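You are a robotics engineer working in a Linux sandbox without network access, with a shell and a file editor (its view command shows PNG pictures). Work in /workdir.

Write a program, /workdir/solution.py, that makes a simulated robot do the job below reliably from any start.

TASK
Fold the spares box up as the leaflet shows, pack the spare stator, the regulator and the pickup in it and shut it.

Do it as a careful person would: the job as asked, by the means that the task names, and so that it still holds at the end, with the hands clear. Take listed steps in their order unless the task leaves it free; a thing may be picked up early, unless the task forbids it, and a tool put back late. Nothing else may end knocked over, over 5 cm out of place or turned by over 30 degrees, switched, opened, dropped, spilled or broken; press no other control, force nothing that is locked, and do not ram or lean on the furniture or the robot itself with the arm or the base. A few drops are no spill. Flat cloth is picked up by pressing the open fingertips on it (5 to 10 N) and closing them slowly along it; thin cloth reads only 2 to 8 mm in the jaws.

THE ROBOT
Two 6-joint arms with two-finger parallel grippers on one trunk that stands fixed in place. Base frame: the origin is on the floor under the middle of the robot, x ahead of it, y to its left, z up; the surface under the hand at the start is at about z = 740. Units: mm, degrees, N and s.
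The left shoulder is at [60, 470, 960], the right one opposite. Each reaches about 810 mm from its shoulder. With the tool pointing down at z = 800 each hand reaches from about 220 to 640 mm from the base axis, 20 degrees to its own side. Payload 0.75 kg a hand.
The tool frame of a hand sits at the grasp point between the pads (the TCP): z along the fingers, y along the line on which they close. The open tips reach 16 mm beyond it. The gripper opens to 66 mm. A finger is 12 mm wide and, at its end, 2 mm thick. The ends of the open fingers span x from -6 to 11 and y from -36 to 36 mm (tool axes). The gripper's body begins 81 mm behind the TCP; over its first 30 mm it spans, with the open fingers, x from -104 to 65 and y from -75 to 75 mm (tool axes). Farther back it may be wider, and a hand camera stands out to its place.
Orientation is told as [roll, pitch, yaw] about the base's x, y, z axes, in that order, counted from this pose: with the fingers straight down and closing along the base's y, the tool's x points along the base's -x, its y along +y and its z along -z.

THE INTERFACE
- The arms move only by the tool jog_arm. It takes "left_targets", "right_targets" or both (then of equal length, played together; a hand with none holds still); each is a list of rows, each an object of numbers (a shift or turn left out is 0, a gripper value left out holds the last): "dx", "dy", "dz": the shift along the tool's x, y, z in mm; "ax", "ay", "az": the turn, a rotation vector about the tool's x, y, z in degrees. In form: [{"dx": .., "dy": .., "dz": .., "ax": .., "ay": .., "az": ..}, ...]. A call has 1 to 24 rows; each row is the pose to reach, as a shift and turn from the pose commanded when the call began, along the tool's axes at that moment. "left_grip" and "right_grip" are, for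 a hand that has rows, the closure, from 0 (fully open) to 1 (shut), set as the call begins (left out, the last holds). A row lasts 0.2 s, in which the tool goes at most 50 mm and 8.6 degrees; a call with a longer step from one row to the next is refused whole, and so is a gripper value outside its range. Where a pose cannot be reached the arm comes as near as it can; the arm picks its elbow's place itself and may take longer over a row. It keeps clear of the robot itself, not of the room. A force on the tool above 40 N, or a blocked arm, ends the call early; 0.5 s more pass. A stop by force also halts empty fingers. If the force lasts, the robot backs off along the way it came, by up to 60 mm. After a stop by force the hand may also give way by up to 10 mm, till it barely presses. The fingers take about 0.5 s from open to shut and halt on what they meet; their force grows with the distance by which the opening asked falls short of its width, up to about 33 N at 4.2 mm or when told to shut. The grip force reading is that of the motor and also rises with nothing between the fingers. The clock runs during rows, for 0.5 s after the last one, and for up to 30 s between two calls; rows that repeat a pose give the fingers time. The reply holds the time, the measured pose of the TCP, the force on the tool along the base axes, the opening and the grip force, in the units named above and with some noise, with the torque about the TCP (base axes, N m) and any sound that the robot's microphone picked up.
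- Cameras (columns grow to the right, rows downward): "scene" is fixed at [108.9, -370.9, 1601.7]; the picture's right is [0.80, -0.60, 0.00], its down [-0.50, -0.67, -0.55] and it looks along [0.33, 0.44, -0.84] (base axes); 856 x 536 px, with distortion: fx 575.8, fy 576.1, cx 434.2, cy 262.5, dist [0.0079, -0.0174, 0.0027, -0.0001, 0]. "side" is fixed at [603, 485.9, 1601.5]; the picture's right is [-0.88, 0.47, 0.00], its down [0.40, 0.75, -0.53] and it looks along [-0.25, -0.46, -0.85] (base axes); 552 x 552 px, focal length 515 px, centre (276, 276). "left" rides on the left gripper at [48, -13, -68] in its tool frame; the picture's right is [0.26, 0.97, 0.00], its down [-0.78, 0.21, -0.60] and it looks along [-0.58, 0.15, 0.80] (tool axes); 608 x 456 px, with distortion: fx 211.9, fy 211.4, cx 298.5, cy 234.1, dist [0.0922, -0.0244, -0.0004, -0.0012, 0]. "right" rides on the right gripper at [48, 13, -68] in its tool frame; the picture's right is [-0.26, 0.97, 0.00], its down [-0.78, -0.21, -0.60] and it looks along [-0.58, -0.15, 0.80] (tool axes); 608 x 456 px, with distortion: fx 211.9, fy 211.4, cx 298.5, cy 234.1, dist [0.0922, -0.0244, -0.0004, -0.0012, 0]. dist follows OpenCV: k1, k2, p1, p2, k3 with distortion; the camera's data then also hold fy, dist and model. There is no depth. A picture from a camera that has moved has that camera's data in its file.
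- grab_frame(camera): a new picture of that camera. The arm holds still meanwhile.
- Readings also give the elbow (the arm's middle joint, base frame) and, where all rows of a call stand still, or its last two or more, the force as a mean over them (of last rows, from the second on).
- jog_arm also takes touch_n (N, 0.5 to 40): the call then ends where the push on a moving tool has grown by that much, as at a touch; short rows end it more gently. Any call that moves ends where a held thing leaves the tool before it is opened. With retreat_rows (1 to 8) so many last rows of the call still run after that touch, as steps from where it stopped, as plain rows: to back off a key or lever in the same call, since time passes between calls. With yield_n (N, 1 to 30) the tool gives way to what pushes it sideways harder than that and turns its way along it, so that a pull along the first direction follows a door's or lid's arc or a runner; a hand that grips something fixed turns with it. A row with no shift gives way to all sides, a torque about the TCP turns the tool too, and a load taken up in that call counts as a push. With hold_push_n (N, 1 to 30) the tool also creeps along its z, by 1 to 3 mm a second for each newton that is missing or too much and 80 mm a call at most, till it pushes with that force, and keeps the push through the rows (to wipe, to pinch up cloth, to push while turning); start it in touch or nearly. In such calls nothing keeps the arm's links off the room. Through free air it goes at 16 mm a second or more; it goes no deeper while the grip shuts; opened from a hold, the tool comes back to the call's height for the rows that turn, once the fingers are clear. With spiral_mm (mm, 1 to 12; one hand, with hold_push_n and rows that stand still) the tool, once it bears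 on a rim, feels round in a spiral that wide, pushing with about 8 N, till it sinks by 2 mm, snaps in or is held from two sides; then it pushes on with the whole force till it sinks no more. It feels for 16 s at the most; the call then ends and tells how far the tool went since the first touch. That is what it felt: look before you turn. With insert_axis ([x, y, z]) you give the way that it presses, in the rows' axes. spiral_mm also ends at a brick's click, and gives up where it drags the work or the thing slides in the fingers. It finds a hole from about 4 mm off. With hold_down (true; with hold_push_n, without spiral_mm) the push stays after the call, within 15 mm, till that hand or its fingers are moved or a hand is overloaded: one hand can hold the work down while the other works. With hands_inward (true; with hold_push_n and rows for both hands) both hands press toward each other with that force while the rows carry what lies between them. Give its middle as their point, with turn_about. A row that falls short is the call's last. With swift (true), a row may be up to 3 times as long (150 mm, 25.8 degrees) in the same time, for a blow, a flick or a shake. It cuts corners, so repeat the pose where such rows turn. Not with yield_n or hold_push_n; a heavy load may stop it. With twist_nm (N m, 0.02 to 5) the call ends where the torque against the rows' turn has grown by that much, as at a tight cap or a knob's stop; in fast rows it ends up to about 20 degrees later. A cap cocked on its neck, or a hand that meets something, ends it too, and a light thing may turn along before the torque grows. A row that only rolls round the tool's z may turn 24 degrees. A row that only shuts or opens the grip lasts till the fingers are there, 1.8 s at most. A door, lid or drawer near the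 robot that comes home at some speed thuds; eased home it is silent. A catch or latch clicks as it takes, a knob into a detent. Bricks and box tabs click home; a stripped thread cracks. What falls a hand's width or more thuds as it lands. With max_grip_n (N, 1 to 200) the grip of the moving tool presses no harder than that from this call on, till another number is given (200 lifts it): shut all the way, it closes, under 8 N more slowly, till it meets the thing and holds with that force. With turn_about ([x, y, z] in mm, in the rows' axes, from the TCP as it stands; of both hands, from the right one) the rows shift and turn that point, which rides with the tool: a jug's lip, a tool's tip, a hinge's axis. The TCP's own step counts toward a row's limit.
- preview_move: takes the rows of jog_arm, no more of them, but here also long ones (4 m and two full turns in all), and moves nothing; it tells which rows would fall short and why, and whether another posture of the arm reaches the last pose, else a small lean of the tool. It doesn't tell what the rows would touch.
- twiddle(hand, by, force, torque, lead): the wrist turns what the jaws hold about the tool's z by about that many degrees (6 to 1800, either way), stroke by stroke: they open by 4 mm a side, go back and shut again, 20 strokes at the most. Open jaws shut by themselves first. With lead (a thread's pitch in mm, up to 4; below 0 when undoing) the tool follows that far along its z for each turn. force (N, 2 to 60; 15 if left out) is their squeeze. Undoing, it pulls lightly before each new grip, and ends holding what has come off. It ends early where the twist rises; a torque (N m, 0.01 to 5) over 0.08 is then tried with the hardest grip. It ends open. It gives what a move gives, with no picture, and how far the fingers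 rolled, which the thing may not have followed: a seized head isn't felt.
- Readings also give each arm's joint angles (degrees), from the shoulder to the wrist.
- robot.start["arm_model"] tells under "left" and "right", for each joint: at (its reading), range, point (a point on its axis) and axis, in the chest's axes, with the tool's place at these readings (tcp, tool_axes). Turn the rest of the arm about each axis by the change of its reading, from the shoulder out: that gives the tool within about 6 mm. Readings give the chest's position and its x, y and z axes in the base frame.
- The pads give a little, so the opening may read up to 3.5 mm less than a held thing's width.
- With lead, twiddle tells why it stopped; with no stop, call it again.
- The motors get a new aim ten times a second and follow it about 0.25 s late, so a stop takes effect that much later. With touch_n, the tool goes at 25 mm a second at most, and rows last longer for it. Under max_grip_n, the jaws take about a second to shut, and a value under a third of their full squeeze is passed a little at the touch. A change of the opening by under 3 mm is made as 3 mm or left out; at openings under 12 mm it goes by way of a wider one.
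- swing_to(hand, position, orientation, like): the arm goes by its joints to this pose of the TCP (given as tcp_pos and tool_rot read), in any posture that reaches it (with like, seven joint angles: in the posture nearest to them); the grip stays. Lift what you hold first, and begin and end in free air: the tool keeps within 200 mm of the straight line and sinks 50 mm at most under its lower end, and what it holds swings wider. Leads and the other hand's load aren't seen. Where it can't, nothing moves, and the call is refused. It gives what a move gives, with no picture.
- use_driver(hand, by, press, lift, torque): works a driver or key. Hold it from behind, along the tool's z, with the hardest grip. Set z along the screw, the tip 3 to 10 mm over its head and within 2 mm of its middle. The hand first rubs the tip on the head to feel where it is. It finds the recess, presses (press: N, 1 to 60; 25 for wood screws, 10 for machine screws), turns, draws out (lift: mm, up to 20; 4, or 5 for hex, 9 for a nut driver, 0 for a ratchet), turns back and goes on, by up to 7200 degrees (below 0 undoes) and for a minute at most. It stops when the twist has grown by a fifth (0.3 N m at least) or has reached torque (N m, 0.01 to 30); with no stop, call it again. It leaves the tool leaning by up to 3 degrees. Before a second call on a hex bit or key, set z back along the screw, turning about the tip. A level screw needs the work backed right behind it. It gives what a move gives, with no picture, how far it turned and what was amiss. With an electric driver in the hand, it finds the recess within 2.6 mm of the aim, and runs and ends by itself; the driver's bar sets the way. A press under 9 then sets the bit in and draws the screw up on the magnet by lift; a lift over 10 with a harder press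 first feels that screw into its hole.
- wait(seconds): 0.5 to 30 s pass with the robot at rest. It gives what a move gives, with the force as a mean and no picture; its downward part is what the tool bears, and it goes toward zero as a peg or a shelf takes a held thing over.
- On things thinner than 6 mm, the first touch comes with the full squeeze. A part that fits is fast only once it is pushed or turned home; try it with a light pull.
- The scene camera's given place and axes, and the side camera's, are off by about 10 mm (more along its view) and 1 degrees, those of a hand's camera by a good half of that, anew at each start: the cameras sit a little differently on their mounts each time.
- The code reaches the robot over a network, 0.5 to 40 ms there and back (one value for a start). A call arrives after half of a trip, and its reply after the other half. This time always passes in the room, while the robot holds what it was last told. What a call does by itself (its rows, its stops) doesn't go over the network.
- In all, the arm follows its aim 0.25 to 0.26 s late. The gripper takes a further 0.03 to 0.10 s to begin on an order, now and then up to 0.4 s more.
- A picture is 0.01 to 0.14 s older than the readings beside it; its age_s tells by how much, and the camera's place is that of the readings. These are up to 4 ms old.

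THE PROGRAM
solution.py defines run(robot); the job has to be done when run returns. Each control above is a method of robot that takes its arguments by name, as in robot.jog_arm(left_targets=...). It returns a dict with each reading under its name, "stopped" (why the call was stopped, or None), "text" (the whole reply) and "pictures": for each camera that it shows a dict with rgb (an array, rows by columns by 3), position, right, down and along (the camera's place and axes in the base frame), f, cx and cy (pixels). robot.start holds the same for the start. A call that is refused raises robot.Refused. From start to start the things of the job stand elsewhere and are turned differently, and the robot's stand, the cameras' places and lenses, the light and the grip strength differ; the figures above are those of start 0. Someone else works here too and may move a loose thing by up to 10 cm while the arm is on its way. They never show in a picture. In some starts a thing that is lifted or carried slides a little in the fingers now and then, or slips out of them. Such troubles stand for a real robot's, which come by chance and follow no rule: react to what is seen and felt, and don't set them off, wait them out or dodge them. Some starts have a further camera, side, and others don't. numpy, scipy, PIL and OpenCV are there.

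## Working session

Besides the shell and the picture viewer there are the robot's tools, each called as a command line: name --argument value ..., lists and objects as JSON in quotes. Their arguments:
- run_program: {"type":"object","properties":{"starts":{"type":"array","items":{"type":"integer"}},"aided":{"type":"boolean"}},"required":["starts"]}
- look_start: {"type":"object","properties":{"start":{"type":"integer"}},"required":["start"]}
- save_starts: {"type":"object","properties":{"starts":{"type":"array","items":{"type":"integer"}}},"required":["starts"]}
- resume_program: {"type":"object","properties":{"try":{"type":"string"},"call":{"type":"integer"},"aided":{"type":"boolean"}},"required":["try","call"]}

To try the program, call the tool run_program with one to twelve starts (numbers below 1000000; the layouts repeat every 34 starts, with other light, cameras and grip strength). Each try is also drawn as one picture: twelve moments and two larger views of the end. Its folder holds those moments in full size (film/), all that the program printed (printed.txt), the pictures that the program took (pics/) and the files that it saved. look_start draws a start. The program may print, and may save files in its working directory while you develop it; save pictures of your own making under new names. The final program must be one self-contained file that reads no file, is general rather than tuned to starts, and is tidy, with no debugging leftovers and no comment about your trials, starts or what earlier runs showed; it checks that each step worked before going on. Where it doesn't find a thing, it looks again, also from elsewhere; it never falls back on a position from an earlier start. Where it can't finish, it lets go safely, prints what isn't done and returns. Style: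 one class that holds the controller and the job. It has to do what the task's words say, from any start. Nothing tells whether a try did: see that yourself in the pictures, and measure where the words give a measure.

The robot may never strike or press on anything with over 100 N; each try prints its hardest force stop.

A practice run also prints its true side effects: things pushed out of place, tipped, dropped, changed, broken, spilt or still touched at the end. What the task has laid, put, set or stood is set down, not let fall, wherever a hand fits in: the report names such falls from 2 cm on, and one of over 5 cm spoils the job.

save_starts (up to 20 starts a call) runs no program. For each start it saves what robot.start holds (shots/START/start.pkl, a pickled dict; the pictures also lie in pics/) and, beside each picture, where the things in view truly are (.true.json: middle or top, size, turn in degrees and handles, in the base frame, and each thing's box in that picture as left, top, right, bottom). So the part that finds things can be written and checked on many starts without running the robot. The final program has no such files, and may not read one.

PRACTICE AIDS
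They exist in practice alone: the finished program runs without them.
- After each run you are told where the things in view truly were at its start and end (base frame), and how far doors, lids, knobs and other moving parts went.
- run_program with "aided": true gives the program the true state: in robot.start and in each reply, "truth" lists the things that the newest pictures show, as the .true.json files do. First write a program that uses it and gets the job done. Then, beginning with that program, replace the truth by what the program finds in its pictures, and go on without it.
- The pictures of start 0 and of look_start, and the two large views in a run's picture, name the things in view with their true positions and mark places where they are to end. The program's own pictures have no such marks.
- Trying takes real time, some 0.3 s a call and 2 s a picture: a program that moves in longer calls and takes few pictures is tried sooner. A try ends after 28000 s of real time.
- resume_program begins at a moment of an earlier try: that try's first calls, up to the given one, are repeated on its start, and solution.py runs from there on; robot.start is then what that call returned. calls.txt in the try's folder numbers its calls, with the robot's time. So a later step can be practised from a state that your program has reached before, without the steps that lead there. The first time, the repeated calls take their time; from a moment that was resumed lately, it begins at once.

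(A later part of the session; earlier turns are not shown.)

```bash
cd /workdir && cat dev/cc_parts.py dev/e_pack.py
```

```text
    # ------------------------------------------------------------------ seeing the parts and the table

    @classmethod
    def solids(cls, part):
        """A part as upright prisms, lowest first: outline, foot, top, and the colours of sides and top."""
        def block(x, y, width, depth):
            return np.array([(-1, -1), (1, -1), (1, 1), (-1, 1)]) * (width / 2, depth / 2) + (x, y)

        def disc(radius):
            return radius * np.array([cls.turn([0, 0, a])[:2, 0] for a in range(0, 360, 15)])

        if part == "stator":
            poles = [block(32, 0, 14, 19) @ cls.turn([0, 0, a])[:2, :2] for a in range(0, 360, 45)]
            return ([(disc(27), 0, 22, 0.13, 0.13)] + [(pole, 0, 22, 0.2, 0.16) for pole in poles]
                    + [(disc(19), 18, 18, 0.45, 0.45), (disc(13), 18, 18, None, None)])
        if part == "regulator":
            return ([(block(0, 5, 56, 44), 0, 8, 0.55, 0.45), (block(0, -23, 23, 12), 1, 15, 0.15, 0.15)]
                    + [(block(8.2 * k, 5.5, 2.5, 45), 8, 22, 0.5, 0.5) for k in range(-3, 4)]
                    + [(block(8.2 * k, 5.5, 2.8, 45), 22, 22, 1.0, 1.0) for k in range(-3, 4)])
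        brass = (0.6, 0.56, 0.28)
        return [(block(0, 0, 52, 18), 0, 2, brass, brass), (block(0, 0, 24, 22), 2, 21, 0.15, 0.15)]

    def outline(self, part, yaw, above=0.0):
        """The corners of what a part that is turned by yaw has above a height."""
        corners = np.vstack([solid[0] for solid in self.solids(part) if solid[2] > above])
        return corners @ self.turn([0, 0, -yaw])[:2, :2]

    def clear_map(self, view, xs, ys, height):
        """A view's colours over a grid on the table, and where the view is clear of its own fingers."""
        pixels = self.table_map(view, xs, ys, height).astype(np.float32)
        valid = np.all((pixels > 1) & (pixels < np.array(view["light"].shape[::-1]) - 2), -1)
        if view["camera"] in self.HANDS:
            eye = self.camera_pose(view)
            points = np.stack(np.broadcast_arrays(xs[None], ys[:, None], self.TABLE + height), -1)
            rays = (points - eye[0]) @ eye[1]
            valid &= np.linalg.norm(rays[..., :2], axis=-1) < 1.8 * rays[..., 2]
            (shift, axes), errors = self.mount[view["camera"]], self.state[self.slot[view["camera"]][6:]]
            x, y, z = np.moveaxis(rays @ (self.turn(errors[3:]) @ axes).T, -1, 0)
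            ahead, beside, behind = shift + errors[:3] - (11, 0, self.TIP)
            passes_at = beside + y / np.maximum(z / -behind, -x / (ahead + 30))
            valid &= (x * behind < z * ahead) | (np.abs(passes_at) < view["width"] / 2 - 2) & (x > -1.3 * z)
        return cv2.remap(view["colour"].astype(np.float32), pixels[..., 0], pixels[..., 1], cv2.INTER_LINEAR), valid

    def parts_map(self, view, xs, ys):
        """A map at the parts' height, where it is clear, and where it shows the table or a loose part."""
        image, valid = self.clear_map(view, xs, ys, 12)
        red, green, blue = np.moveaxis(image + 0.01, -1, 0)
        card = valid & (red > 1.22 * blue)
        if card.sum() > 1500:
            card &= green < red * (np.median(green[card] / red[card]) + 0.09)
            plain = cv2.morphologyEx(np.uint8(valid & ~card & (blue < 1.6 * red)), cv2.MORPH_OPEN, np.ones((3, 3))) > 0
        else:
            plain = valid.copy()
        for part in self.packed:
            x, y, _ = self.places[part]
            plain &= np.hypot(xs[None] - x, ys[:, None] - y) > self.PARTS[part]["radius"] + 1
        return image, valid, plain & (xs > self.edge + 4) & (ys > self.end + 4)[:, None]

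    def draw_part(self, part, yaw, shine, eye, ground, shadow, half):
        """A part with its shadow as a camera at eye, counted from the part's foot, maps it on the table."""
        def fill(corners, colour):
            hull = cv2.convexHull(np.round((corners + half) * 32).astype(np.int32))
            cv2.fillConvexPoly(image, hull, np.broadcast_to(colour, 3).tolist(), shift=4)

        def seen(outline, z):
            return eye[:2] + (outline @ turn - eye[:2]) * (eye[2] - 12) / (eye[2] - z)

        image, turn = np.tile(np.float32(ground), (4 * half + 1, 4 * half + 1, 1)), self.turn([0, 0, -yaw])[:2, :2]
        fill(seen(self.outline(part, 0, 5), 0), shadow * ground)
        image = cv2.blur(cv2.blur(image, (25, 25)), (25, 25))
        for outline, foot, top, *colours in self.solids(part):
            for corners, colour in zip((np.r_[seen(outline, foot), seen(outline, top)], seen(outline, top)), colours):
                fill(corners, np.minimum(shine * np.array(colour), 1.05) if colour else shadow ** 2 * ground)
        return cv2.GaussianBlur(image, (0, 0), 0.8 + eye @ eye / eye[2] / 170)[::2, ::2]

    def match_part(self, view, part, spot, reach):
        """The likeness, x, y and yaw of a part that lies within reach of a spot."""
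        half = self.PARTS[part]["radius"] + 12
        grid = np.arange(-half - reach, half + reach + 1.0)
        image, valid, plain = self.parts_map(view, spot[0] + grid, spot[1] + grid)
        if valid[reach:-reach, reach:-reach].mean() < 0.8 or plain.sum() < 300:
            return 0.0, *spot[:2], 0.0
        if self.floor_under(spot) > self.TABLE:
            ground, shadow = np.array([0.62, 0.48, 0.34]), 1.0
        else:
            ground, shadow = np.median(image[plain & (image.mean(2) >= np.median(image[plain].mean(1)))], axis=0), 0.5
        image[~plain] = ground
        eye = self.camera_pose(view)[0]

        def with_detail(picture):
            return picture, picture - cv2.GaussianBlur(picture, (0, 0), 5)

        def match(x, y, yaw, shine, mask=None, within=np.inf):
            template = self.draw_part(part, yaw, shine, eye - (x, y, self.TABLE), ground, shadow, half)
            scores = sum(cv2.matchTemplate(*pair, cv2.TM_CCOEFF_NORMED, mask=mask) / 2
                         for pair in zip(layers, with_detail(template)))
            near = np.isfinite(scores) & (np.hypot(xs[None] - x, ys[:, None] - y) < within)
            _, score, _, (i, j) = cv2.minMaxLoc(np.where(near, scores, -1))
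            patch = image[j:j + len(template), i:i + len(template)]
            score -= 0.3 * max(0, abs(np.log(patch.std((0, 1)).mean() / template.std((0, 1)).mean() + 0.01)) - 0.3)
            return float(score), xs[i], ys[j], yaw, shine

        layers, xs, ys = with_detail(image), spot[0] + grid[half:-half], spot[1] + grid[half:-half]
        _, x, y, yaw, _ = max(match(*spot[:2], yaw, 1.25) for yaw in range(0, self.PARTS[part]["period"], 10))
        likeness, *best = max(match(x, y, yaw + turn, shine) for turn in range(-6, 7, 2) for shine in (0.9, 1.25, 1.7))
        # What lies beside a part must not pull the match off by a fin.
        silhouette = np.zeros((2 * half + 1, 2 * half + 1), np.uint8)
        cv2.fillConvexPoly(silhouette, cv2.convexHull(np.int32(self.outline(part, best[2]) + half)), 1)
        return likeness, *match(*best, cv2.dilate(silhouette, np.ones((17, 17), np.uint8)), 14)[1:4]

    def spot_parts(self, view):
        """Matches the parts with a view's dark or patterned spots. Yields a part, its likeness, x, y and yaw."""
        xs, ys = np.arange(200, 720, 2.0), np.arange(-650, 400, 2.0)
        image, valid, plain = self.parts_map(view, xs, ys)
        light = np.where(plain, image.max(2), np.percentile(image.max(2)[valid], 70))
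        ground = cv2.medianBlur(np.clip(200 * light, 0, 255).astype(np.uint8), 71) / 200
        dark = np.clip(0.88 - light / (ground + 0.01), 0, 0.25)
        contrast = cv2.morphologyEx(light, cv2.MORPH_GRADIENT, np.ones((3, 3))) / (ground + 0.01)
        pattern = np.clip(contrast - 0.1, 0, 0.25) * cv2.erode(np.uint8(plain), np.ones((5, 5)))
        marked = cv2.GaussianBlur((dark + pattern) / 2 * (ground > 0.4), (0, 0), 7)
        near = valid & (np.hypot(xs[None] - view["position"][0], ys[:, None] - view["position"][1]) < 330)
        peaks = np.argwhere((marked == cv2.dilate(marked, np.ones((25, 25)))) & (marked > 0.025) & near)
        for (j, i), part in itertools.product(sorted(peaks, key=lambda peak: -marked[tuple(peak)])[:8], self.PARTS):
            yield part, self.match_part(view, part, (xs[i], ys[j]), 30)

    @staticmethod
    def assign(matches):
        """Gives each part its best match, the clearest first, and no two the same spot."""
        found = {}
        for part, match in sorted(matches, key=lambda entry: -entry[1][0]):
            if part not in found and all(np.hypot(match[1] - m[1], match[2] - m[2]) > 40 for m in found.values()):
                found[part] = match
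        return found

    def map_table(self, views):
        """Finds the table's near edge and its right end, and the spots there where a part can be set aside."""
        xs, ys = np.arange(120, 660, 2.0), np.arange(-560, 60, 2.0)
        maps = [self.clear_map(view, xs, ys, 0) for view in views]
        white = np.any([valid & (np.ptp(image, axis=2) < 0.16 * image.mean(2)) & (image.mean(2) > 0.4)
                        for image, valid in maps], 0)
        blank = np.zeros(white.shape, np.uint8)
        for name, (p, R) in self.panel_frames().items():
            corners = (p + np.array(self.PANELS[name][3]) @ R[:, :2].T)[:, :2] - (xs[0], ys[0])
            cv2.fillConvexPoly(blank, np.round(corners / 2).astype(np.int32), 1)
        bare = (cv2.dilate(blank, np.ones((21, 21), np.uint8)) == 0) & (ys > -310)[:, None]
        steps = np.zeros((2, len(xs) - 8))
        for image, valid in maps:
            near, far, both = image[:, :-8], image[:, 8:], (valid & bare)[:, :-8] & (valid & bare)[:, 8:]
            lows = np.min([image[:, k:k - 8].mean(2) for k in range(8)], 0)
            change = np.maximum(np.abs(far - near).max(2), far.mean(2) - lows) / (far.mean(2) + 0.05)
            steps += [((change > 0.13) & both).sum(0), both.sum(0)]
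        stepped = (steps[0] > 0.75 * steps[1]) & (steps[1] > 20) & (xs[4:-4] < 360)
        self.edge = xs[:-8][stepped].max(initial=self.edge) + 2
        seen = np.any([valid for _, valid in maps], 0) & (xs > self.edge) & (xs < 560)
        self.end = ys[((white & seen).sum(1) < 0.2 * seen.sum(1)) & (ys < -280)].max(initial=self.end)
        inside = cv2.distanceTransform(np.uint8(np.pad(white & (xs > self.edge), 1)), cv2.DIST_L2, 3)[1:-1, 1:-1] * 2
        spots = [(x, y, inside[j, i]) for i, x in enumerate(xs) for j, y in enumerate(ys) if i % 5 == j % 5 == 0
                 and x > 290 and -415 < y < -245 and np.hypot(x - 60, y + 470) < 565]
        spots = np.array(spots)
        self.vacant = spots[spots[:, 2] >= min(48, np.percentile(spots[:, 2], 90)), :2]

    # ------------------------------------------------------------------ packing and shutting

    def survey(self):
        """Looks over the table with the right hand's camera until no part is missing. Returns the views."""
        self.park("left")
        self.park("right", self.tool(90))
        self.grip("right", 66)
        views, matches, phase = [], [], self.surveys % 3 * 33
        self.surveys += 1
        for x, ys, enough in ((370, (-350, -255, -160, -65), 0.7), (430, (-85, -190, -295, -400), 0.63),
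                              (310, (-480, -380, -280, -180, -80, 0), 0.57)):
            for y in ys:
                self.travel({"right": (np.array([x, y - phase, 970.0]), self.tool(90))})
                views.append(self.grab("right"))
                matches += self.spot_parts(views[-1])
            found = {part: np.array(place) for part, (likeness, *place) in self.assign(matches).items()
                     if likeness > enough and part not in self.packed}
            if all(part in found or part in self.places for part in self.PARTS):
                self.places.update(found)
                self.park("right")
                return views
        raise self.Setback("not all parts are to be seen")

    def in_box(self, part):
        """A part's u, v and yaw in the box frame."""
        offset = self.places[part] - self.place()
        return offset @ self.turn([0, 0, self.place()[2]])

    def floor_under(self, spot):
        u, v, _ = (np.r_[spot[:2], 0] - self.place()) @ self.turn([0, 0, self.place()[2]])
        return self.TABLE + self.CARD * (abs(u) < 97 and abs(v) < 77)

    def grasp_pose(self, part, spot, R, above=0.0):
        """The TCP pose, with the tool axes R, for a part that is that far above a spot."""
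        facts = self.PARTS[part]
        height = self.floor_under(spot) + facts["height"] + 6 * abs(R[2, 0]) + above
        return np.r_[spot[:2] + facts["offset"] * R[:2, 1], height] - R @ (3, 0, self.TIP), R

    def viewpoint(self, part, spot, R):
        """The pose from which the hand's camera sees a part on a spot ahead of the fingers."""
        return self.grasp_pose(part, spot, R)[0] - R @ (20, 0, 64), R

    def reaches(self, part, spot, R):
        """Whether the right hand, with these axes, gets to a part on a spot, clear of the robot's stand."""
        poses = self.grasp_pose(part, spot, R), self.grasp_pose(part, spot, R, 70), self.viewpoint(part, spot, R)
        x, _, z = (poses[0][0] + self.HAND_CORNERS @ R.T).T
        return (np.all(z > np.where(x > 191, self.TABLE + 30, 862))
                and all(self.inverse("right", pose)[1] > 4 for pose in poses))

    def bearing(self, spot):
        """The direction in which a spot lies from the right shoulder."""
        x, y = spot[:2] - self.links["right"]["shoulder"][:2]
        return np.degrees(np.arctan2(y, x))

    def hindrance(self, pose, width):
        """How many centimetres of the card's edges lie where the open hand would be."""
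        x, y, z = ((self.place_marks(self.marks, self.state)[0] - pose[0]) @ pose[1]).T
        taper = np.interp(z, (-70, -18, self.TIP), (30, 16, 4))
        fingers = (z < self.TIP) & (np.abs(x) < taper + 5) & (np.abs(np.abs(y) - (width + taper) / 2) < taper / 2 + 1)
        body = (z < -70) & ((np.abs(x + 11) < 26) & (np.abs(y) < 75) | (np.abs(x + 20) < 85) & (np.abs(y) < 30))
        return np.sum(fingers | body) / 4

    def grasp_axes(self, part):
        """The most upright tool axes with which the right hand reaches a part and keeps clear of other things."""
        facts, place = self.PARTS[part], self.places[part]
        options = []
        for grasp, tilt in itertools.product(facts["grasps"], range(-40, 41, 5)):
            yaw = (grasp + (0 if facts["offset"] else place[2] + 90) + 110) % 360 - 110
            R = self.tool(yaw, tilt, yaw)
            if self.reaches(part, place, R):
                pose = self.grasp_pose(part, place, R)
                fingers = (pose[0] + np.outer((-1, 1), R[:, 1]) * (facts["open"] / 2 + 5))[:, :2]
                crowding = sum(max(0, self.PARTS[other]["radius"] + 14 - np.linalg.norm(finger - spot[:2]))
                               for other, spot in self.places.items() if other != part for finger in fingers)
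                crosswise = not facts["offset"] and grasp % 180 != 0
                cost = abs(tilt) + 2 * crowding + 5 * self.hindrance(pose, facts["open"]) + 15 * crosswise
                options.append((cost + 0.02 * abs(yaw - facts["yaw"]), yaw, tilt, yaw))
        if not options:
            del self.places[part]
            raise self.Setback(f"the {part} is out of reach")
        return self.tool(*min(options)[1:])

    def inspect(self, part, R):
        """Measures a part's place from close above. Returns by how much it was off; a part not seen is forgotten."""
        self.approach("right", self.viewpoint(part, self.places[part], R), height=100)
        before = self.places.pop(part)
        likeness, *place = self.match_part(self.grab("right"), part, before, 40)
        if likeness < 0.46:
            return np.inf
        self.places[part] = np.array(place)
        off, period = place - before, self.PARTS[part]["period"]
        return np.hypot(*off[:2]) + abs((off[2] + period / 2) % period - period / 2) * (period > 90)

    def locate(self, part):
        """Looks for a part, and at it, till its place is sure."""
        for _ in range(4):
            if part not in self.places:
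                self.survey()
            self.park("left")
            self.rise("right", 65)
            R = self.grasp_axes(part)
            self.grip("right", self.PARTS[part]["open"])
            if self.inspect(part, R) < 16:
                return
        if part not in self.places:
            raise self.Setback(f"the {part} isn't where it was")

    def pick(self, part):
        """Grips a part that has been located with the right hand. Returns the tool's axes."""
        facts, shift = self.PARTS[part], np.zeros(3)
        for _ in range(4):
            R, place = self.grasp_axes(part), self.places[part] + shift
            self.approach("right", self.grasp_pose(part, place, R, 32))
            self.settle("right", within=1.5)
            self.move({"right": [self.grasp_pose(part, place, R)]}, step=6)
            if self.miss("right")[2] > -9:
                break
            # A finger has come down on the part. Unless the part has moved, the torque tells which way to go.
            side = np.sign(np.cross(R[:, 1], (0, 0, 1)) @ self.reading["right_torque"])
            self.move({"right": [self.grasp_pose(part, place, R, 32)]}, step=12)
            self.locate(part)
            moved = np.linalg.norm((self.places[part] + shift - place)[:2]) > 6
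            shift[:2] = 0 if moved else shift[:2] + 6 * side * R[:2, 1]
        else:
            raise self.Setback(f"the fingers don't get round the {part}")
        self.grip("right", 0)
        if not facts["held"][0] < self.reading["right_width"] < facts["held"][1]:
            raise self.Setback(f"the jaws missed the {part}")
        self.carried, self.places[part] = (part, place, R), place
        return R

    def check_load(self):
        part = self.carried[0]
        if self.reading["right_width"] < self.PARTS[part]["held"][0] - 6:
            raise self.Setback(f"the {part} slipped from the jaws")

    def put(self, spot, R):
        """Sets the part that hangs over a spot down on it, and lifts the hand away."""
        part = self.carried[0]
        self.move({"right": [self.grasp_pose(part, spot, R, 12)]}, free=True)
        self.check_load()
        self.move({"right": [self.grasp_pose(part, spot, R, 1)] * 2}, step=4, push={"right": (0, 0, -3)})
        self.grip("right", min(self.reading["right_width"] + 12, 66))
        self.carried, self.places[part] = None, np.array(spot, float)
        p, R = self.pose("right")
        self.move({"right": [(p - 35 * R[:, 2], R)]}, step=12)
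        self.rise("right", 80)

    def lift_part(self):
        """Lifts the gripped part clear of what is round it. Returns the height."""
        part, place, R = self.carried
        height = 70 if self.angle("front") > 45 and self.in_box(part)[1] > -140 else 42
        self.move({"right": [self.grasp_pose(part, place, R, height)]}, step=12, free=True)
        self.check_load()
        return height

    def carry_aside(self):
        """Carries the gripped part to a free spot at the right, where the folding has no need of the table."""
        part, place, grasp = self.carried
        others = np.array([spot[:2] for other, spot in self.places.items() if other != part] + [(0, 0)])
        room = np.linalg.norm(self.vacant[:, None] - others, axis=2).min(1)
        cost = np.linalg.norm(self.vacant - place[:2], axis=1) + 2 * np.abs(self.vacant[:, 1] + 265)
        for spot in self.vacant[np.argsort(cost + 30 * np.maximum(0, 108 - room))]:
            turn = self.bearing(spot) - self.bearing(place)
            spot, R = np.r_[spot, place[2] + turn], self.turn([0, 0, turn]) @ grasp
            if self.reaches(part, spot, R):
                self.move({"right": [self.grasp_pose(part, spot, R, self.lift_part())]}, step=14, free=True)
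                self.put(spot, R)
                return
        raise self.Setback(f"there is no spot for the {part}")

    def set_aside(self, part):
        """Moves a part that lies in the way of the folding, or at the end of the arm's reach."""
        if part not in self.places:
            self.survey()
        x, y, _ = self.places[part]
        upright = np.array([x, y, self.TABLE + 100]), self.tool(0)
        if y + self.PARTS[part]["radius"] > -192 or self.inverse("right", upright)[1] < 3:
            self.locate(part)
            self.pick(part)
            self.carry_aside()

    def lies_right(self, part):
        """Whether a part lies in the box, leaving room for the lid's wings and flap and for the parts to come."""
        u, v, yaw = self.in_box(part)
        last = len(self.packed) == len(self.PARTS) - 1
        return ((last or np.linalg.norm(np.subtract(self.PARTS[part]["goal"], (u, v))) < 15)
                and np.all(np.abs(self.outline(part, yaw, 5) + (u, v - 3)) < (85, 60)))

    def pack(self, part):
        """Lays a part into its corner of the box, and looks how it lies."""
        def over(u, v):
            return np.r_[self.place()[:2] + self.force((u, v, 0))[:2], place[2] + turn]

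        facts = self.PARTS[part]
        self.tow(self.packing_station())
        for _ in range(4):
            self.locate(part)
            if self.lies_right(part):
                break
            grasp = self.pick(part)
            place = self.places[part]
            crosswise = part == "pickup" and abs(self.turn([0, 0, place[2]])[:, 0] @ grasp[:, 1]) < 0.7
            if crosswise or abs(grasp[2, 0]) > 0.2:
                # So held, it would not go into the box.
                self.carry_aside()
                continue
            turns = facts["yaw"] + self.place()[2] - self.yaw_of(grasp) + np.array([0, 0 if facts["offset"] else 180])
            turn = min((turns + 180) % 360 - 180, key=abs)
            R = self.turn([0, 0, turn]) @ grasp
            self.travel({"right": self.grasp_pose(part, over(facts["goal"][0], -142), R, self.lift_part() + 2)})
            self.look(cameras=("right", "scene"))
            self.check_load()
            ahead, goal = over(facts["goal"][0], -135), over(*facts["goal"])
            path = (ahead, 68), (goal, 64), (goal, 34)
            self.move({"right": [self.grasp_pose(part, spot, R, above) for spot, above in path]}, step=15, free=True)
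            self.settle("right", within=2)
            self.put(goal, R)
            if self.inspect(part, R) < np.inf and self.lies_right(part):
                break
        else:
            raise self.Setback(f"the {part} doesn't lie right")
        self.packed.add(part)

    def close_lid(self):
        """The left hand stands the back wall up and tips the lid down, while the right one tucks its flap in."""
        wall = self.flap_frame((0, 76.8), 90)[0]
        back = self.angle("back")

        def front(v, z):
            return self.at((0, v, z), self.tool(0, 52, 90))

        def astride(back, tilt=52.0, roll=0.0, away=0.0):
            R = self.turn([0, 0, -min(18, roll / 2)]) @ self.tool(-roll, tilt, -90)
            return self.at(wall(39, -3, back) + (0, away + roll / 15, 0), R, 33)

        self.grip("right", 0)
        self.approach("right", front(-115, 32))
        self.grip("left", 66)
        self.approach("left", astride(back, roll=90, away=70))
        self.look(cameras=self.HANDS)
        self.move({"right": [front(-86, 32)]}, free=True)
        self.settle("right")
        self.move({"right": [front(-79, 32)] * 2}, push={"right": self.force((0, 1.5, 0))})
        self.move({"left": [astride(back, roll=90, away=12)]}, free=True)
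        angles = np.linspace(back, 88, 12)
        pushes = [self.force((0, -np.interp(a, (back, 88), (0, 3.5)), 0)) for a in angles]
        self.move({"left": [astride(a, roll=90) for a in angles]}, step=50,
                  push={"left": np.array(pushes)})
        self.move({"left": [astride(88, 52, roll) for roll in range(85, -1, -5)]}, step=50,
                  push={"left": self.force((0, -3, 0))})
        for tilt in (46, 40, 35):
            self.move({"left": [astride(88, tilt)]}, step=50, push={"left": self.force((0, -3, -0.5))})
            if self.miss("left")[2] < -9:
                raise self.Setback("a wing catches on a side")
        before = self.tip("left", 33)
        self.move({"right": [front(-98, 35), front(-104, 93)]}, free=True)
        self.state[self.slot["place"][:2]] += self.force((0, (self.tip("left", 33) - before)[1], 0))[:2]
        self.move({"right": [front(-56, 93)]}, step=5, push={"right": self.force((0, 2, 0))})
        self.move({"left": [astride(88, 24)], "right": [front(-58, 64)]}, step=2,
                  push={"left": self.force((0, -2, -1)), "right": self.force((0, 2.5, 0))})
        if self.miss("left")[2] < -7:
            raise self.Setback("the flap doesn't go in")
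        self.move({"right": [front(-100, 70)]})
        for tilt, down in ((18, 1), (13, 2), (10, 5), (9, 8), (12, 2), (20, 0)):
            self.move({"left": [astride(88, tilt)] * 2}, step=50, push={"left": self.force((0, -2, -down))})
        self.move({"left": [astride(88, 20, away=12)]}, step=2)
        self.move({"left": [astride(88, 30, away=80)]})
```

run_program --starts '[1000,1001,1002,1003,1004,1005,1006,1007,1008,1009,1010,1011]'

```text
start 1000: the program ran to its end; ended at 1023 s after 762 calls; force stops 0; side effects: none; picture: runs/097_start1000/film.png
truly, at the start (base frame, mm): spares box middle [341.0, 89.0, 741.0], turned -22.0 degrees; spare stator middle [427.0, -413.0, 753.0], turned 21.0 degrees; spares box inside top [342.0, 91.0, 743.0], turned -22.0 degrees; regulator middle [297.0, -277.0, 751.0], turned -41.0 degrees; pickup middle [496.0, -215.0, 750.0], turned -120.0 degrees; spares box front wall middle [304.0, -6.0, 741.0], turned to -0.0 degrees (shut 90.0, open 0.0); spares box wall top middle [293.0, -33.0, 741.0], turned to -0.0 degrees (shut 90.0, open 0.0); spares box inner wall middle [283.0, -59.0, 741.0], turned to -0.0 degrees (shut 90.0, open 0.0); spares box left front ear middle [190.0, 39.0, 741.0], turned to -0.0 degrees (shut 90.0, open 0.0); spares box left side middle [228.0, 134.0, 741.0], turned to 0.0 degrees (shut 90.0, open 0.0); spares box right front ear middle [417.0, -51.0, 741.0], turned to -0.0 degrees (shut 90.0, open 0.0); spares box right side middle [455.0, 45.0, 741.0], turned to 0.0 degrees (shut 90.0, open 0.0); spares box back wall middle [379.0, 184.0, 741.0], turned to -0.0 degrees (shut 90.0, open 0.0); spares box left back ear middle [265.0, 229.0, 741.0], turned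 to 0.0 degrees (shut 90.0, open 0.0); spares box right back ear middle [492.0, 139.0, 741.0], turned to 0.0 degrees (shut 90.0, open 0.0); spares box lid middle [414.0, 275.0, 741.0], turned to 0.0 degrees (shut 90.0, open 0.0)
truly, at the end (base frame, mm): spares box middle [384.0, -101.0, 741.0], turned 1.0 degrees; spares box inside top [384.0, -100.0, 743.0], turned 1.0 degrees; spares box wall top middle [386.0, -175.0, 793.0], turned to 79.7 degrees (shut 90.0, open 0.0); spares box front wall middle [386.0, -178.0, 767.0], turned to 89.5 degrees (shut 90.0, open 0.0); spares box inner wall middle [386.0, -171.0, 769.0], turned to 99.4 degrees (shut 90.0, open 0.0); spares box lid flap middle [386.0, -166.0, 771.0], turned to 87.1 degrees (shut 90.0, open 0.0); spares box lid middle [384.0, -94.0, 792.0], turned to 92.6 degrees (shut 90.0, open 0.0); spares box left lid wing middle [292.0, -99.0, 773.0], turned to 89.3 degrees (shut 90.0, open 0.0); spares box left side middle [288.0, -103.0, 767.0], turned to 89.6 degrees (shut 90.0, open 0.0); spares box right lid wing middle [477.0, -95.0, 773.0], turned to 89.1 degrees (shut 90.0, open 0.0); spares box right side middle [481.0, -99.0, 767.0], turned to 89.5 degrees (shut 90.0, open 0.0); spares box back wall middle [383.0, -24.0, 767.0], turned to 87.5 degrees (shut 90.0, open 0.0); leaflet middle [670.0, 46.0, 873.0], turned -93.0 degrees; nozzle middle [360.0, -695.0, 764.0], turned 90.0 degrees
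truly, parts that move: spares box front wall turns from 90 (shut) to 0 (open) degrees: -0 at the start, -2.6 to 90.5 on the way, 89.5 at the end; spares box wall top turns from 90 (shut) to 0 (open) degrees: -0 at the start, -0.7 to 98.1 on the way, 79.7 at the end; spares box inner wall turns from 90 (shut) to 0 (open) degrees: -0 at the start, -0 to 107 on the way, 99.4 at the end; spares box left front ear turns from 90 (shut) to 0 (open) degrees: -0 at the start, -78.9 to 162 on the way, 89.6 at the end; spares box left side turns from 90 (shut) to 0 (open) degrees: 0 at the start, 0 to 161.5 on the way, 89.6 at the end; spares box right front ear turns from 90 (shut) to 0 (open) degrees: -0 at the start, -78.8 to 163.7 on the way, 89.6 at the end; spares box right side turns from 90 (shut) to 0 (open) degrees: 0 at the start, 0 to 161.4 on the way, 89.5 at the end; spares box back wall turns from 90 (shut) to 0 (open) degrees: -0 at the start, -2.3 to 90.8 on the way, 87.5 at the end
The box is folded, packed and shut.

start 1001: the program ran to its end; ended at 1006 s after 744 calls; force stops 0; side effects: none; picture: runs/097_start1001/film.png
truly, at the start (base frame, mm): spares box middle [323.0, 100.0, 741.0], turned 10.0 degrees; spare stator middle [551.0, -97.0, 753.0], turned 8.0 degrees; spares box inside top [323.0, 102.0, 743.0], turned 10.0 degrees; regulator middle [356.0, -341.0, 751.0], turned -118.0 degrees; pickup middle [475.0, -257.0, 750.0], turned -32.0 degrees; spares box front wall middle [341.0, -1.0, 741.0], turned to -0.0 degrees (shut 90.0, open 0.0); spares box right side middle [444.0, 122.0, 741.0], turned to 0.0 degrees (shut 90.0, open 0.0); spares box wall top middle [346.0, -29.0, 741.0], turned to -0.0 degrees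 (shut 90.0, open 0.0); spares box back wall middle [305.0, 201.0, 741.0], turned to -0.0 degrees (shut 90.0, open 0.0); spares box right front ear middle [461.0, 21.0, 741.0], turned to -0.0 degrees (shut 90.0, open 0.0); spares box left side middle [203.0, 79.0, 741.0], turned to 0.0 degrees (shut 90.0, open 0.0); spares box inner wall middle [351.0, -57.0, 741.0], turned to -0.0 degrees (shut 90.0, open 0.0); spares box right back ear middle [426.0, 222.0, 741.0], turned to 0.0 degrees (shut 90.0, open 0.0); spares box left front ear middle [221.0, -22.0, 741.0], turned to -0.0 degrees (shut 90.0, open 0.0); spares box left back ear middle [185.0, 179.0, 741.0], turned to 0.0 degrees (shut 90.0, open 0.0); spares box lid middle [288.0, 296.0, 741.0], turned to 0.0 degrees (shut 90.0, open 0.0)
truly, at the end (base frame, mm): spares box inside top [389.0, -82.0, 743.0], turned 1.0 degrees; spares box wall top middle [391.0, -158.0, 793.0], turned to 80.4 degrees (shut 90.0, open 0.0); spares box front wall middle [391.0, -161.0, 767.0], turned to 89.5 degrees (shut 90.0, open 0.0); spares box lid flap middle [391.0, -149.0, 773.0], turned to 87.7 degrees (shut 90.0, open 0.0); spares box inner wall middle [391.0, -154.0, 769.0], turned to 98.6 degrees (shut 90.0, open 0.0); spares box lid middle [389.0, -77.0, 793.0], turned to 91.9 degrees (shut 90.0, open 0.0); spares box left lid wing middle [297.0, -82.0, 774.0], turned to 89.7 degrees (shut 90.0, open 0.0); spares box left side middle [293.0, -86.0, 767.0], turned to 89.9 degrees (shut 90.0, open 0.0); leaflet middle [620.0, 227.0, 873.0], turned -90.0 degrees; spares box right lid wing middle [482.0, -79.0, 774.0], turned to 89.7 degrees (shut 90.0, open 0.0); spares box right side middle [486.0, -83.0, 767.0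], turned to 89.8 degrees (shut 90.0, open 0.0); spares box back wall middle [388.0, -6.0, 767.0], turned to 87.5 degrees (shut 90.0, open 0.0); nozzle middle [360.0, -645.0, 764.0], turned 90.0 degrees; nozzle cap middle [276.0, -654.0, 757.0], turned 93.0 degrees; primer bottle middle [445.0, -675.0, 785.0], turned -90.0 degrees; nozzle cap middle [210.0, -654.0, 757.0], turned 90.0 degrees
truly, parts that move: spares box front wall turns from 90 (shut) to 0 (open) degrees: -0 at the start, -1.9 to 90.6 on the way, 89.5 at the end; spares box right side turns from 90 (shut) to 0 (open) degrees: 0 at the start, 0 to 161.1 on the way, 89.8 at the end; spares box wall top turns from 90 (shut) to 0 (open) degrees: -0 at the start, -0.5 to 98.4 on the way, 80.4 at the end; spares box back wall turns from 90 (shut) to 0 (open) degrees: -0 at the start, -4.8 to 90.5 on the way, 87.5 at the end; spares box right front ear turns from 90 (shut) to 0 (open) degrees: -0 at the start, -78 to 164 on the way, 89.6 at the end; spares box left side turns from 90 (shut) to 0 (open) degrees: 0 at the start, 0 to 161.9 on the way, 89.9 at the end; spares box inner wall turns from 90 (shut) to 0 (open) degrees: -0 at the start, -0 to 110.8 on the way, 98.6 at the end; spares box right back ear turns from 90 (shut) to 0 (open) degrees: 0 at the start, -78 to 164.2 on the way, 89.4 at the end
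The box is folded, packed and shut.

start 1002: the program ran to its end; ended at 1748 s after 1317 calls; force stops 1, the hardest at 40 N; side effects: none; picture: runs/097_start1002/film.png
truly, at the start (base frame, mm): spares box middle [468.0, 244.0, 741.0], turned 34.0 degrees; spare stator middle [524.0, -177.0, 753.0], turned 73.0 degrees; spares box inside top [467.0, 246.0, 743.0], turned 34.0 degrees; regulator middle [514.0, -58.0, 751.0], turned -66.0 degrees; pickup middle [307.0, -129.0, 750.0], turned 81.0 degrees; spares box back wall middle [411.0, 329.0, 741.0], turned to -0.0 degrees (shut 90.0, open 0.0); spares box left front ear middle [423.0, 91.0, 741.0], turned to -0.0 degrees (shut 90.0, open 0.0); spares box left back ear middle [310.0, 261.0, 741.0], turned to 0.0 degrees (shut 90.0, open 0.0); spares box left side middle [366.0, 176.0, 741.0], turned to 0.0 degrees (shut 90.0, open 0.0); spares box lid middle [357.0, 410.0, 741.0], turned to -0.0 degrees (shut 90.0, open 0.0); spares box right back ear middle [513.0, 396.0, 741.0], turned to 0.0 degrees (shut 90.0, open 0.0); spares box left lid wing middle [263.0, 351.0, 741.0], turned to 0.0 degrees (shut 90.0, open 0.0); spares box right side middle [569.0, 312.0, 741.0], turned to 0.0 degrees (shut 90.0, open 0.0); spares box front wall middle [524.0, 159.0, 741.0], turned to -0.0 degrees (shut 90.0, open 0.0); spares box right lid wing middle [448.0, 474.0, 741.0], turned to 0.0 degrees (shut 90.0, open 0.0); spares box wall top middle [540.0, 135.0, 741.0], turned to -0.0 degrees (shut 90.0, open 0.0)
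truly, at the end (base frame, mm): spares box middle [379.0, -81.0, 741.0], turned 3.0 degrees; spare stator middle [521.0, -255.0, 753.0], turned 66.0 degrees; spares box inside top [379.0, -79.0, 743.0], turned 3.0 degrees; regulator middle [419.0, -251.0, 751.0], turned -83.0 degrees; pickup middle [309.0, -262.0, 750.0], turned 66.0 degrees; spares box wall top middle [383.0, -154.0, 793.0], turned to 80.1 degrees (shut 90.0, open 0.0); spares box lid flap middle [363.0, 209.0, 748.0], turned to 18.9 degrees (shut 90.0, open 0.0); spares box left front ear middle [315.0, -158.0, 768.0], turned to 89.6 degrees (shut 90.0, open 0.0); spares box front wall middle [383.0, -158.0, 767.0], turned to 89.5 degrees (shut 90.0, open 0.0); spares box inner wall middle [383.0, -151.0, 769.0], turned to 99.0 degrees (shut 90.0, open 0.0); spares box left lid wing middle [276.0, 116.0, 761.0], turned to 88.8 degrees (shut 90.0, open 0.0); spares box lid middle [368.0, 118.0, 741.0], turned to -0.0 degrees (shut 90.0, open 0.0); spares box right lid wing middle [460.0, 126.0, 761.0], turned to 89.5 degrees (shut 90.0, open 0.0); nozzle cap middle [376.0, -504.0, 757.0], turned 93.0 degrees; nozzle cap middle [310.0, -504.0, 757.0], turned 90.0 degrees; spares box left side middle [282.0, -86.0, 767.0], turned to 88.7 degrees (shut 90.0, open 0.0)
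truly, parts that move: spares box back wall turns from 90 (shut) to 0 (open) degrees: -0 at the start, -2.7 to 1.2 on the way, 0 at the end; spares box left front ear turns from 90 (shut) to 0 (open) degrees: -0 at the start, -78.1 to 162.5 on the way, 89.6 at the end; spares box left back ear turns from 90 (shut) to 0 (open) degrees: 0 at the start, -78.1 to 163.2 on the way, 87.5 at the end; spares box left side turns from 90 (shut) to 0 (open) degrees: 0 at the start, 0 to 161 on the way, 88.7 at the end; spares box lid turns from 90 (shut) to 0 (open) degrees: -0 at the start, -0.4 to 3.5 on the way, -0 at the end; spares box right back ear turns from 90 (shut) to 0 (open) degrees: 0 at the start, -78.8 to 164.7 on the way, 87.8 at the end; spares box left lid wing turns from 90 (shut) to 0 (open) degrees: 0 at the start, 0 to 172 on the way, 88.8 at the end; spares box right side turns from 90 (shut) to 0 (open) degrees: 0 at the start, 0 to 161.2 on the way, 88.7 at the end
Trying to raise the back wall: stopped in row 6 (left hand): the force on the tool passed its limit at 40 N (the readings are from after the stop); the commanded pose is now the measured one.
Trying to raise the back wall: the back wall stays flat.
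Trying to raise the back wall: the back wall stays flat.
Trying to raise the back wall: the back wall stays flat.
Trying to raise the back wall: the back wall stays flat.
Not done: I couldn't raise the back wall, and left the steps after that.

start 1003: the program ran to its end; ended at 1217 s after 849 calls; force stops 0; side effects: none; picture: runs/097_start1003/film.png
truly, at the start (base frame, mm): spares box middle [483.0, 232.0, 741.0], turned 6.0 degrees; spare stator middle [539.0, -62.0, 753.0], turned 159.0 degrees; spares box inside top [483.0, 234.0, 743.0], turned 6.0 degrees; regulator middle [327.0, -107.0, 751.0], turned 111.0 degrees; pickup middle [362.0, -25.0, 750.0], turned -175.0 degrees; spares box left side middle [362.0, 219.0, 741.0], turned to 0.0 degrees (shut 90.0, open 0.0); spares box left front ear middle [373.0, 117.0, 741.0], turned to -0.0 degrees (shut 90.0, open 0.0); spares box left back ear middle [351.0, 320.0, 741.0], turned to 0.0 degrees (shut 90.0, open 0.0); spares box inner wall middle [501.0, 74.0, 741.0], turned to -0.0 degrees (shut 90.0, open 0.0); spares box front wall middle [494.0, 131.0, 741.0], turned to -0.0 degrees (shut 90.0, open 0.0); spares box back wall middle [472.0, 334.0, 741.0], turned to -0.0 degrees (shut 90.0, open 0.0); spares box wall top middle [498.0, 102.0, 741.0], turned to -0.0 degrees (shut 90.0, open 0.0); spares box left lid wing middle [350.0, 422.0, 741.0], turned to 0.0 degrees (shut 90.0, open 0.0); spares box lid middle [462.0, 431.0, 741.0], turned to 0.0 degrees (shut 90.0, open 0.0); spares box right side middle [605.0, 246.0, 741.0], turned to 0.0 degrees (shut 90.0, open 0.0); spares box right front ear middle [616.0, 144.0, 741.0], turned to -0.0 degrees (shut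 90.0, open 0.0)
truly, at the end (base frame, mm): spares box middle [393.0, -85.0, 741.0], turned 1.0 degrees; spares box inside top [393.0, -83.0, 743.0], turned 1.0 degrees; spares box wall top middle [395.0, -158.0, 793.0], turned to 80.7 degrees (shut 90.0, open 0.0); spares box left front ear middle [327.0, -160.0, 767.0], turned to 89.6 degrees (shut 90.0, open 0.0); spares box front wall middle [395.0, -162.0, 767.0], turned to 89.5 degrees (shut 90.0, open 0.0); spares box inner wall middle [395.0, -155.0, 769.0], turned to 98.4 degrees (shut 90.0, open 0.0); spares box lid flap middle [395.0, -150.0, 769.0], turned to 86.3 degrees (shut 90.0, open 0.0); spares box lid middle [393.0, -78.0, 791.0], turned to 93.5 degrees (shut 90.0, open 0.0); nozzle cap middle [376.0, -504.0, 757.0], turned 93.0 degrees; nozzle cap middle [310.0, -504.0, 757.0], turned 90.0 degrees; spares box left side middle [296.0, -87.0, 767.0], turned to 89.6 degrees (shut 90.0, open 0.0); spares box left lid wing middle [300.0, -83.0, 772.0], turned to 88.7 degrees (shut 90.0, open 0.0); nozzle middle [460.0, -495.0, 764.0], turned 90.0 degrees; spares box right lid wing middle [485.0, -78.0, 772.0], turned to 89.8 degrees (shut 90.0, open 0.0); spares box right side middle [490.0, -82.0, 767.0], turned to 89.8 degrees (shut 90.0, open 0.0); nozzle middle [460.0, -545.0, 764.0], turned 90.0 degrees
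truly, parts that move: spares box left side turns from 90 (shut) to 0 (open) degrees: 0 at the start, 0 to 161.1 on the way, 89.6 at the end; spares box left front ear turns from 90 (shut) to 0 (open) degrees: -0 at the start, -78.5 to 162.5 on the way, 89.6 at the end; spares box left back ear turns from 90 (shut) to 0 (open) degrees: 0 at the start, -78.5 to 163.5 on the way, 89.4 at the end; spares box inner wall turns from 90 (shut) to 0 (open) degrees: -0 at the start, -0 to 109 on the way, 98.4 at the end; spares box front wall turns from 90 (shut) to 0 (open) degrees: -0 at the start, -3.2 to 90.6 on the way, 89.5 at the end; spares box back wall turns from 90 (shut) to 0 (open) degrees: -0 at the start, -4.3 to 90.5 on the way, 87.6 at the end; spares box wall top turns from 90 (shut) to 0 (open) degrees: -0 at the start, -0.4 to 98.3 on the way, 80.7 at the end; spares box left lid wing turns from 90 (shut) to 0 (open) degrees: 0 at the start, 0 to 172 on the way, 88.7 at the end
Trying to pack the stator: the jaws missed the stator.
The box is folded, packed and shut.

start 1004: the program ran to its end; ended at 1066 s after 772 calls; force stops 0; side effects: none; picture: runs/097_start1004/film.png
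truly, at the start (base frame, mm): spares box middle [335.0, 206.0, 741.0], turned 10.0 degrees; spare stator middle [503.0, -89.0, 753.0], turned 176.0 degrees; spares box inside top [335.0, 208.0, 743.0], turned 10.0 degrees; regulator middle [291.0, -180.0, 751.0], turned 9.0 degrees; pickup middle [439.0, 3.0, 750.0], turned 49.0 degrees; spares box back wall middle [318.0, 307.0, 741.0], turned to -0.0 degrees (shut 90.0, open 0.0); spares box right back ear middle [438.0, 327.0, 741.0], turned to 0.0 degrees (shut 90.0, open 0.0); spares box right side middle [455.0, 226.0, 741.0], turned to 0.0 degrees (shut 90.0, open 0.0); spares box inner wall middle [361.0, 49.0, 741.0], turned to -0.0 degrees (shut 90.0, open 0.0); spares box lid middle [302.0, 403.0, 741.0], turned to 0.0 degrees (shut 90.0, open 0.0); spares box front wall middle [352.0, 105.0, 741.0], turned to -0.0 degrees (shut 90.0, open 0.0); spares box right lid wing middle [411.0, 424.0, 741.0], turned to 0.0 degrees (shut 90.0, open 0.0); spares box wall top middle [357.0, 77.0, 741.0], turned to -0.0 degrees (shut 90.0, open 0.0); spares box right front ear middle [472.0, 125.0, 741.0], turned to -0.0 degrees (shut 90.0, open 0.0); spares box left back ear middle [198.0, 286.0, 741.0], turned to 0.0 degrees (shut 90.0, open 0.0); spares box left side middle [214.0, 186.0, 741.0], turned to 0.0 degrees (shut 90.0, open 0.0)
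truly, at the end (base frame, mm): spares box middle [387.0, -81.0, 741.0], turned 2.0 degrees; spares box inside top [387.0, -80.0, 743.0], turned 2.0 degrees; spares box wall top middle [389.0, -155.0, 793.0], turned to 81.2 degrees (shut 90.0, open 0.0); spares box front wall middle [389.0, -158.0, 767.0], turned to 89.5 degrees (shut 90.0, open 0.0); spares box lid flap middle [389.0, -146.0, 774.0], turned to 88.1 degrees (shut 90.0, open 0.0); spares box inner wall middle [389.0, -151.0, 768.0], turned to 97.9 degrees (shut 90.0, open 0.0); spares box lid middle [387.0, -74.0, 794.0], turned to 91.5 degrees (shut 90.0, open 0.0); spares box left lid wing middle [295.0, -80.0, 774.0], turned to 89.1 degrees (shut 90.0, open 0.0); spares box left side middle [290.0, -84.0, 767.0], turned to 89.8 degrees (shut 90.0, open 0.0); spares box right lid wing middle [479.0, -75.0, 774.0], turned to 89.5 degrees (shut 90.0, open 0.0); spares box right side middle [484.0, -78.0, 767.0], turned to 89.8 degrees (shut 90.0, open 0.0); nozzle middle [410.0, -545.0, 764.0], turned 90.0 degrees; nozzle cap middle [326.0, -554.0, 757.0], turned 93.0 degrees; nozzle cap middle [260.0, -554.0, 757.0], turned 90.0 degrees; spares box back wall middle [385.0, -4.0, 767.0], turned to 87.4 degrees (shut 90.0, open 0.0); primer bottle middle [495.0, -575.0, 785.0], turned -90.0 degrees
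truly, parts that move: spares box back wall turns from 90 (shut) to 0 (open) degrees: -0 at the start, -4 to 90.5 on the way, 87.4 at the end; spares box right back ear turns from 90 (shut) to 0 (open) degrees: 0 at the start, -78.5 to 163 on the way, 89.4 at the end; spares box right side turns from 90 (shut) to 0 (open) degrees: 0 at the start, 0 to 161.2 on the way, 89.8 at the end; spares box inner wall turns from 90 (shut) to 0 (open) degrees: -0 at the start, -0 to 108.3 on the way, 97.9 at the end; spares box lid turns from 90 (shut) to 0 (open) degrees: 0 at the start, -0.3 to 92.3 on the way, 91.5 at the end; spares box front wall turns from 90 (shut) to 0 (open) degrees: -0 at the start, -2.8 to 90.6 on the way, 89.5 at the end; spares box right lid wing turns from 90 (shut) to 0 (open) degrees: 0 at the start, 0 to 172 on the way, 89.5 at the end; spares box wall top turns from 90 (shut) to 0 (open) degrees: -0 at the start, -0.6 to 98.5 on the way, 81.2 at the end
The box is folded, packed and shut.

start 1005: the program ran to its end; ended at 1140 s after 810 calls; force stops 0; side effects: none; picture: runs/097_start1005/film.png
truly, at the start (base frame, mm): spares box middle [354.0, 87.0, 741.0], turned 5.0 degrees; spare stator middle [615.0, -140.0, 753.0], turned -111.0 degrees; spares box inside top [354.0, 89.0, 743.0], turned 5.0 degrees; regulator middle [344.0, -241.0, 751.0], turned 101.0 degrees; pickup middle [382.0, -140.0, 750.0], turned -39.0 degrees; spares box back wall middle [345.0, 189.0, 741.0], turned to -0.0 degrees (shut 90.0, open 0.0); spares box right side middle [476.0, 98.0, 741.0], turned to 0.0 degrees (shut 90.0, open 0.0); spares box right back ear middle [467.0, 199.0, 741.0], turned to 0.0 degrees (shut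 90.0, open 0.0); spares box lid middle [337.0, 286.0, 741.0], turned to 0.0 degrees (shut 90.0, open 0.0); spares box front wall middle [363.0, -15.0, 741.0], turned to -0.0 degrees (shut 90.0, open 0.0); spares box right lid wing middle [448.0, 298.0, 741.0], turned to 0.0 degrees (shut 90.0, open 0.0); spares box right front ear middle [484.0, -5.0, 741.0], turned to -0.0 degrees (shut 90.0, open 0.0); spares box left side middle [232.0, 77.0, 741.0], turned to 0.0 degrees (shut 90.0, open 0.0); spares box left back ear middle [224.0, 178.0, 741.0], turned to 0.0 degrees (shut 90.0, open 0.0); spares box wall top middle [365.0, -43.0, 741.0], turned to -0.0 degrees (shut 90.0, open 0.0); spares box inner wall middle [367.0, -72.0, 741.0], turned to -0.0 degrees (shut 90.0, open 0.0)
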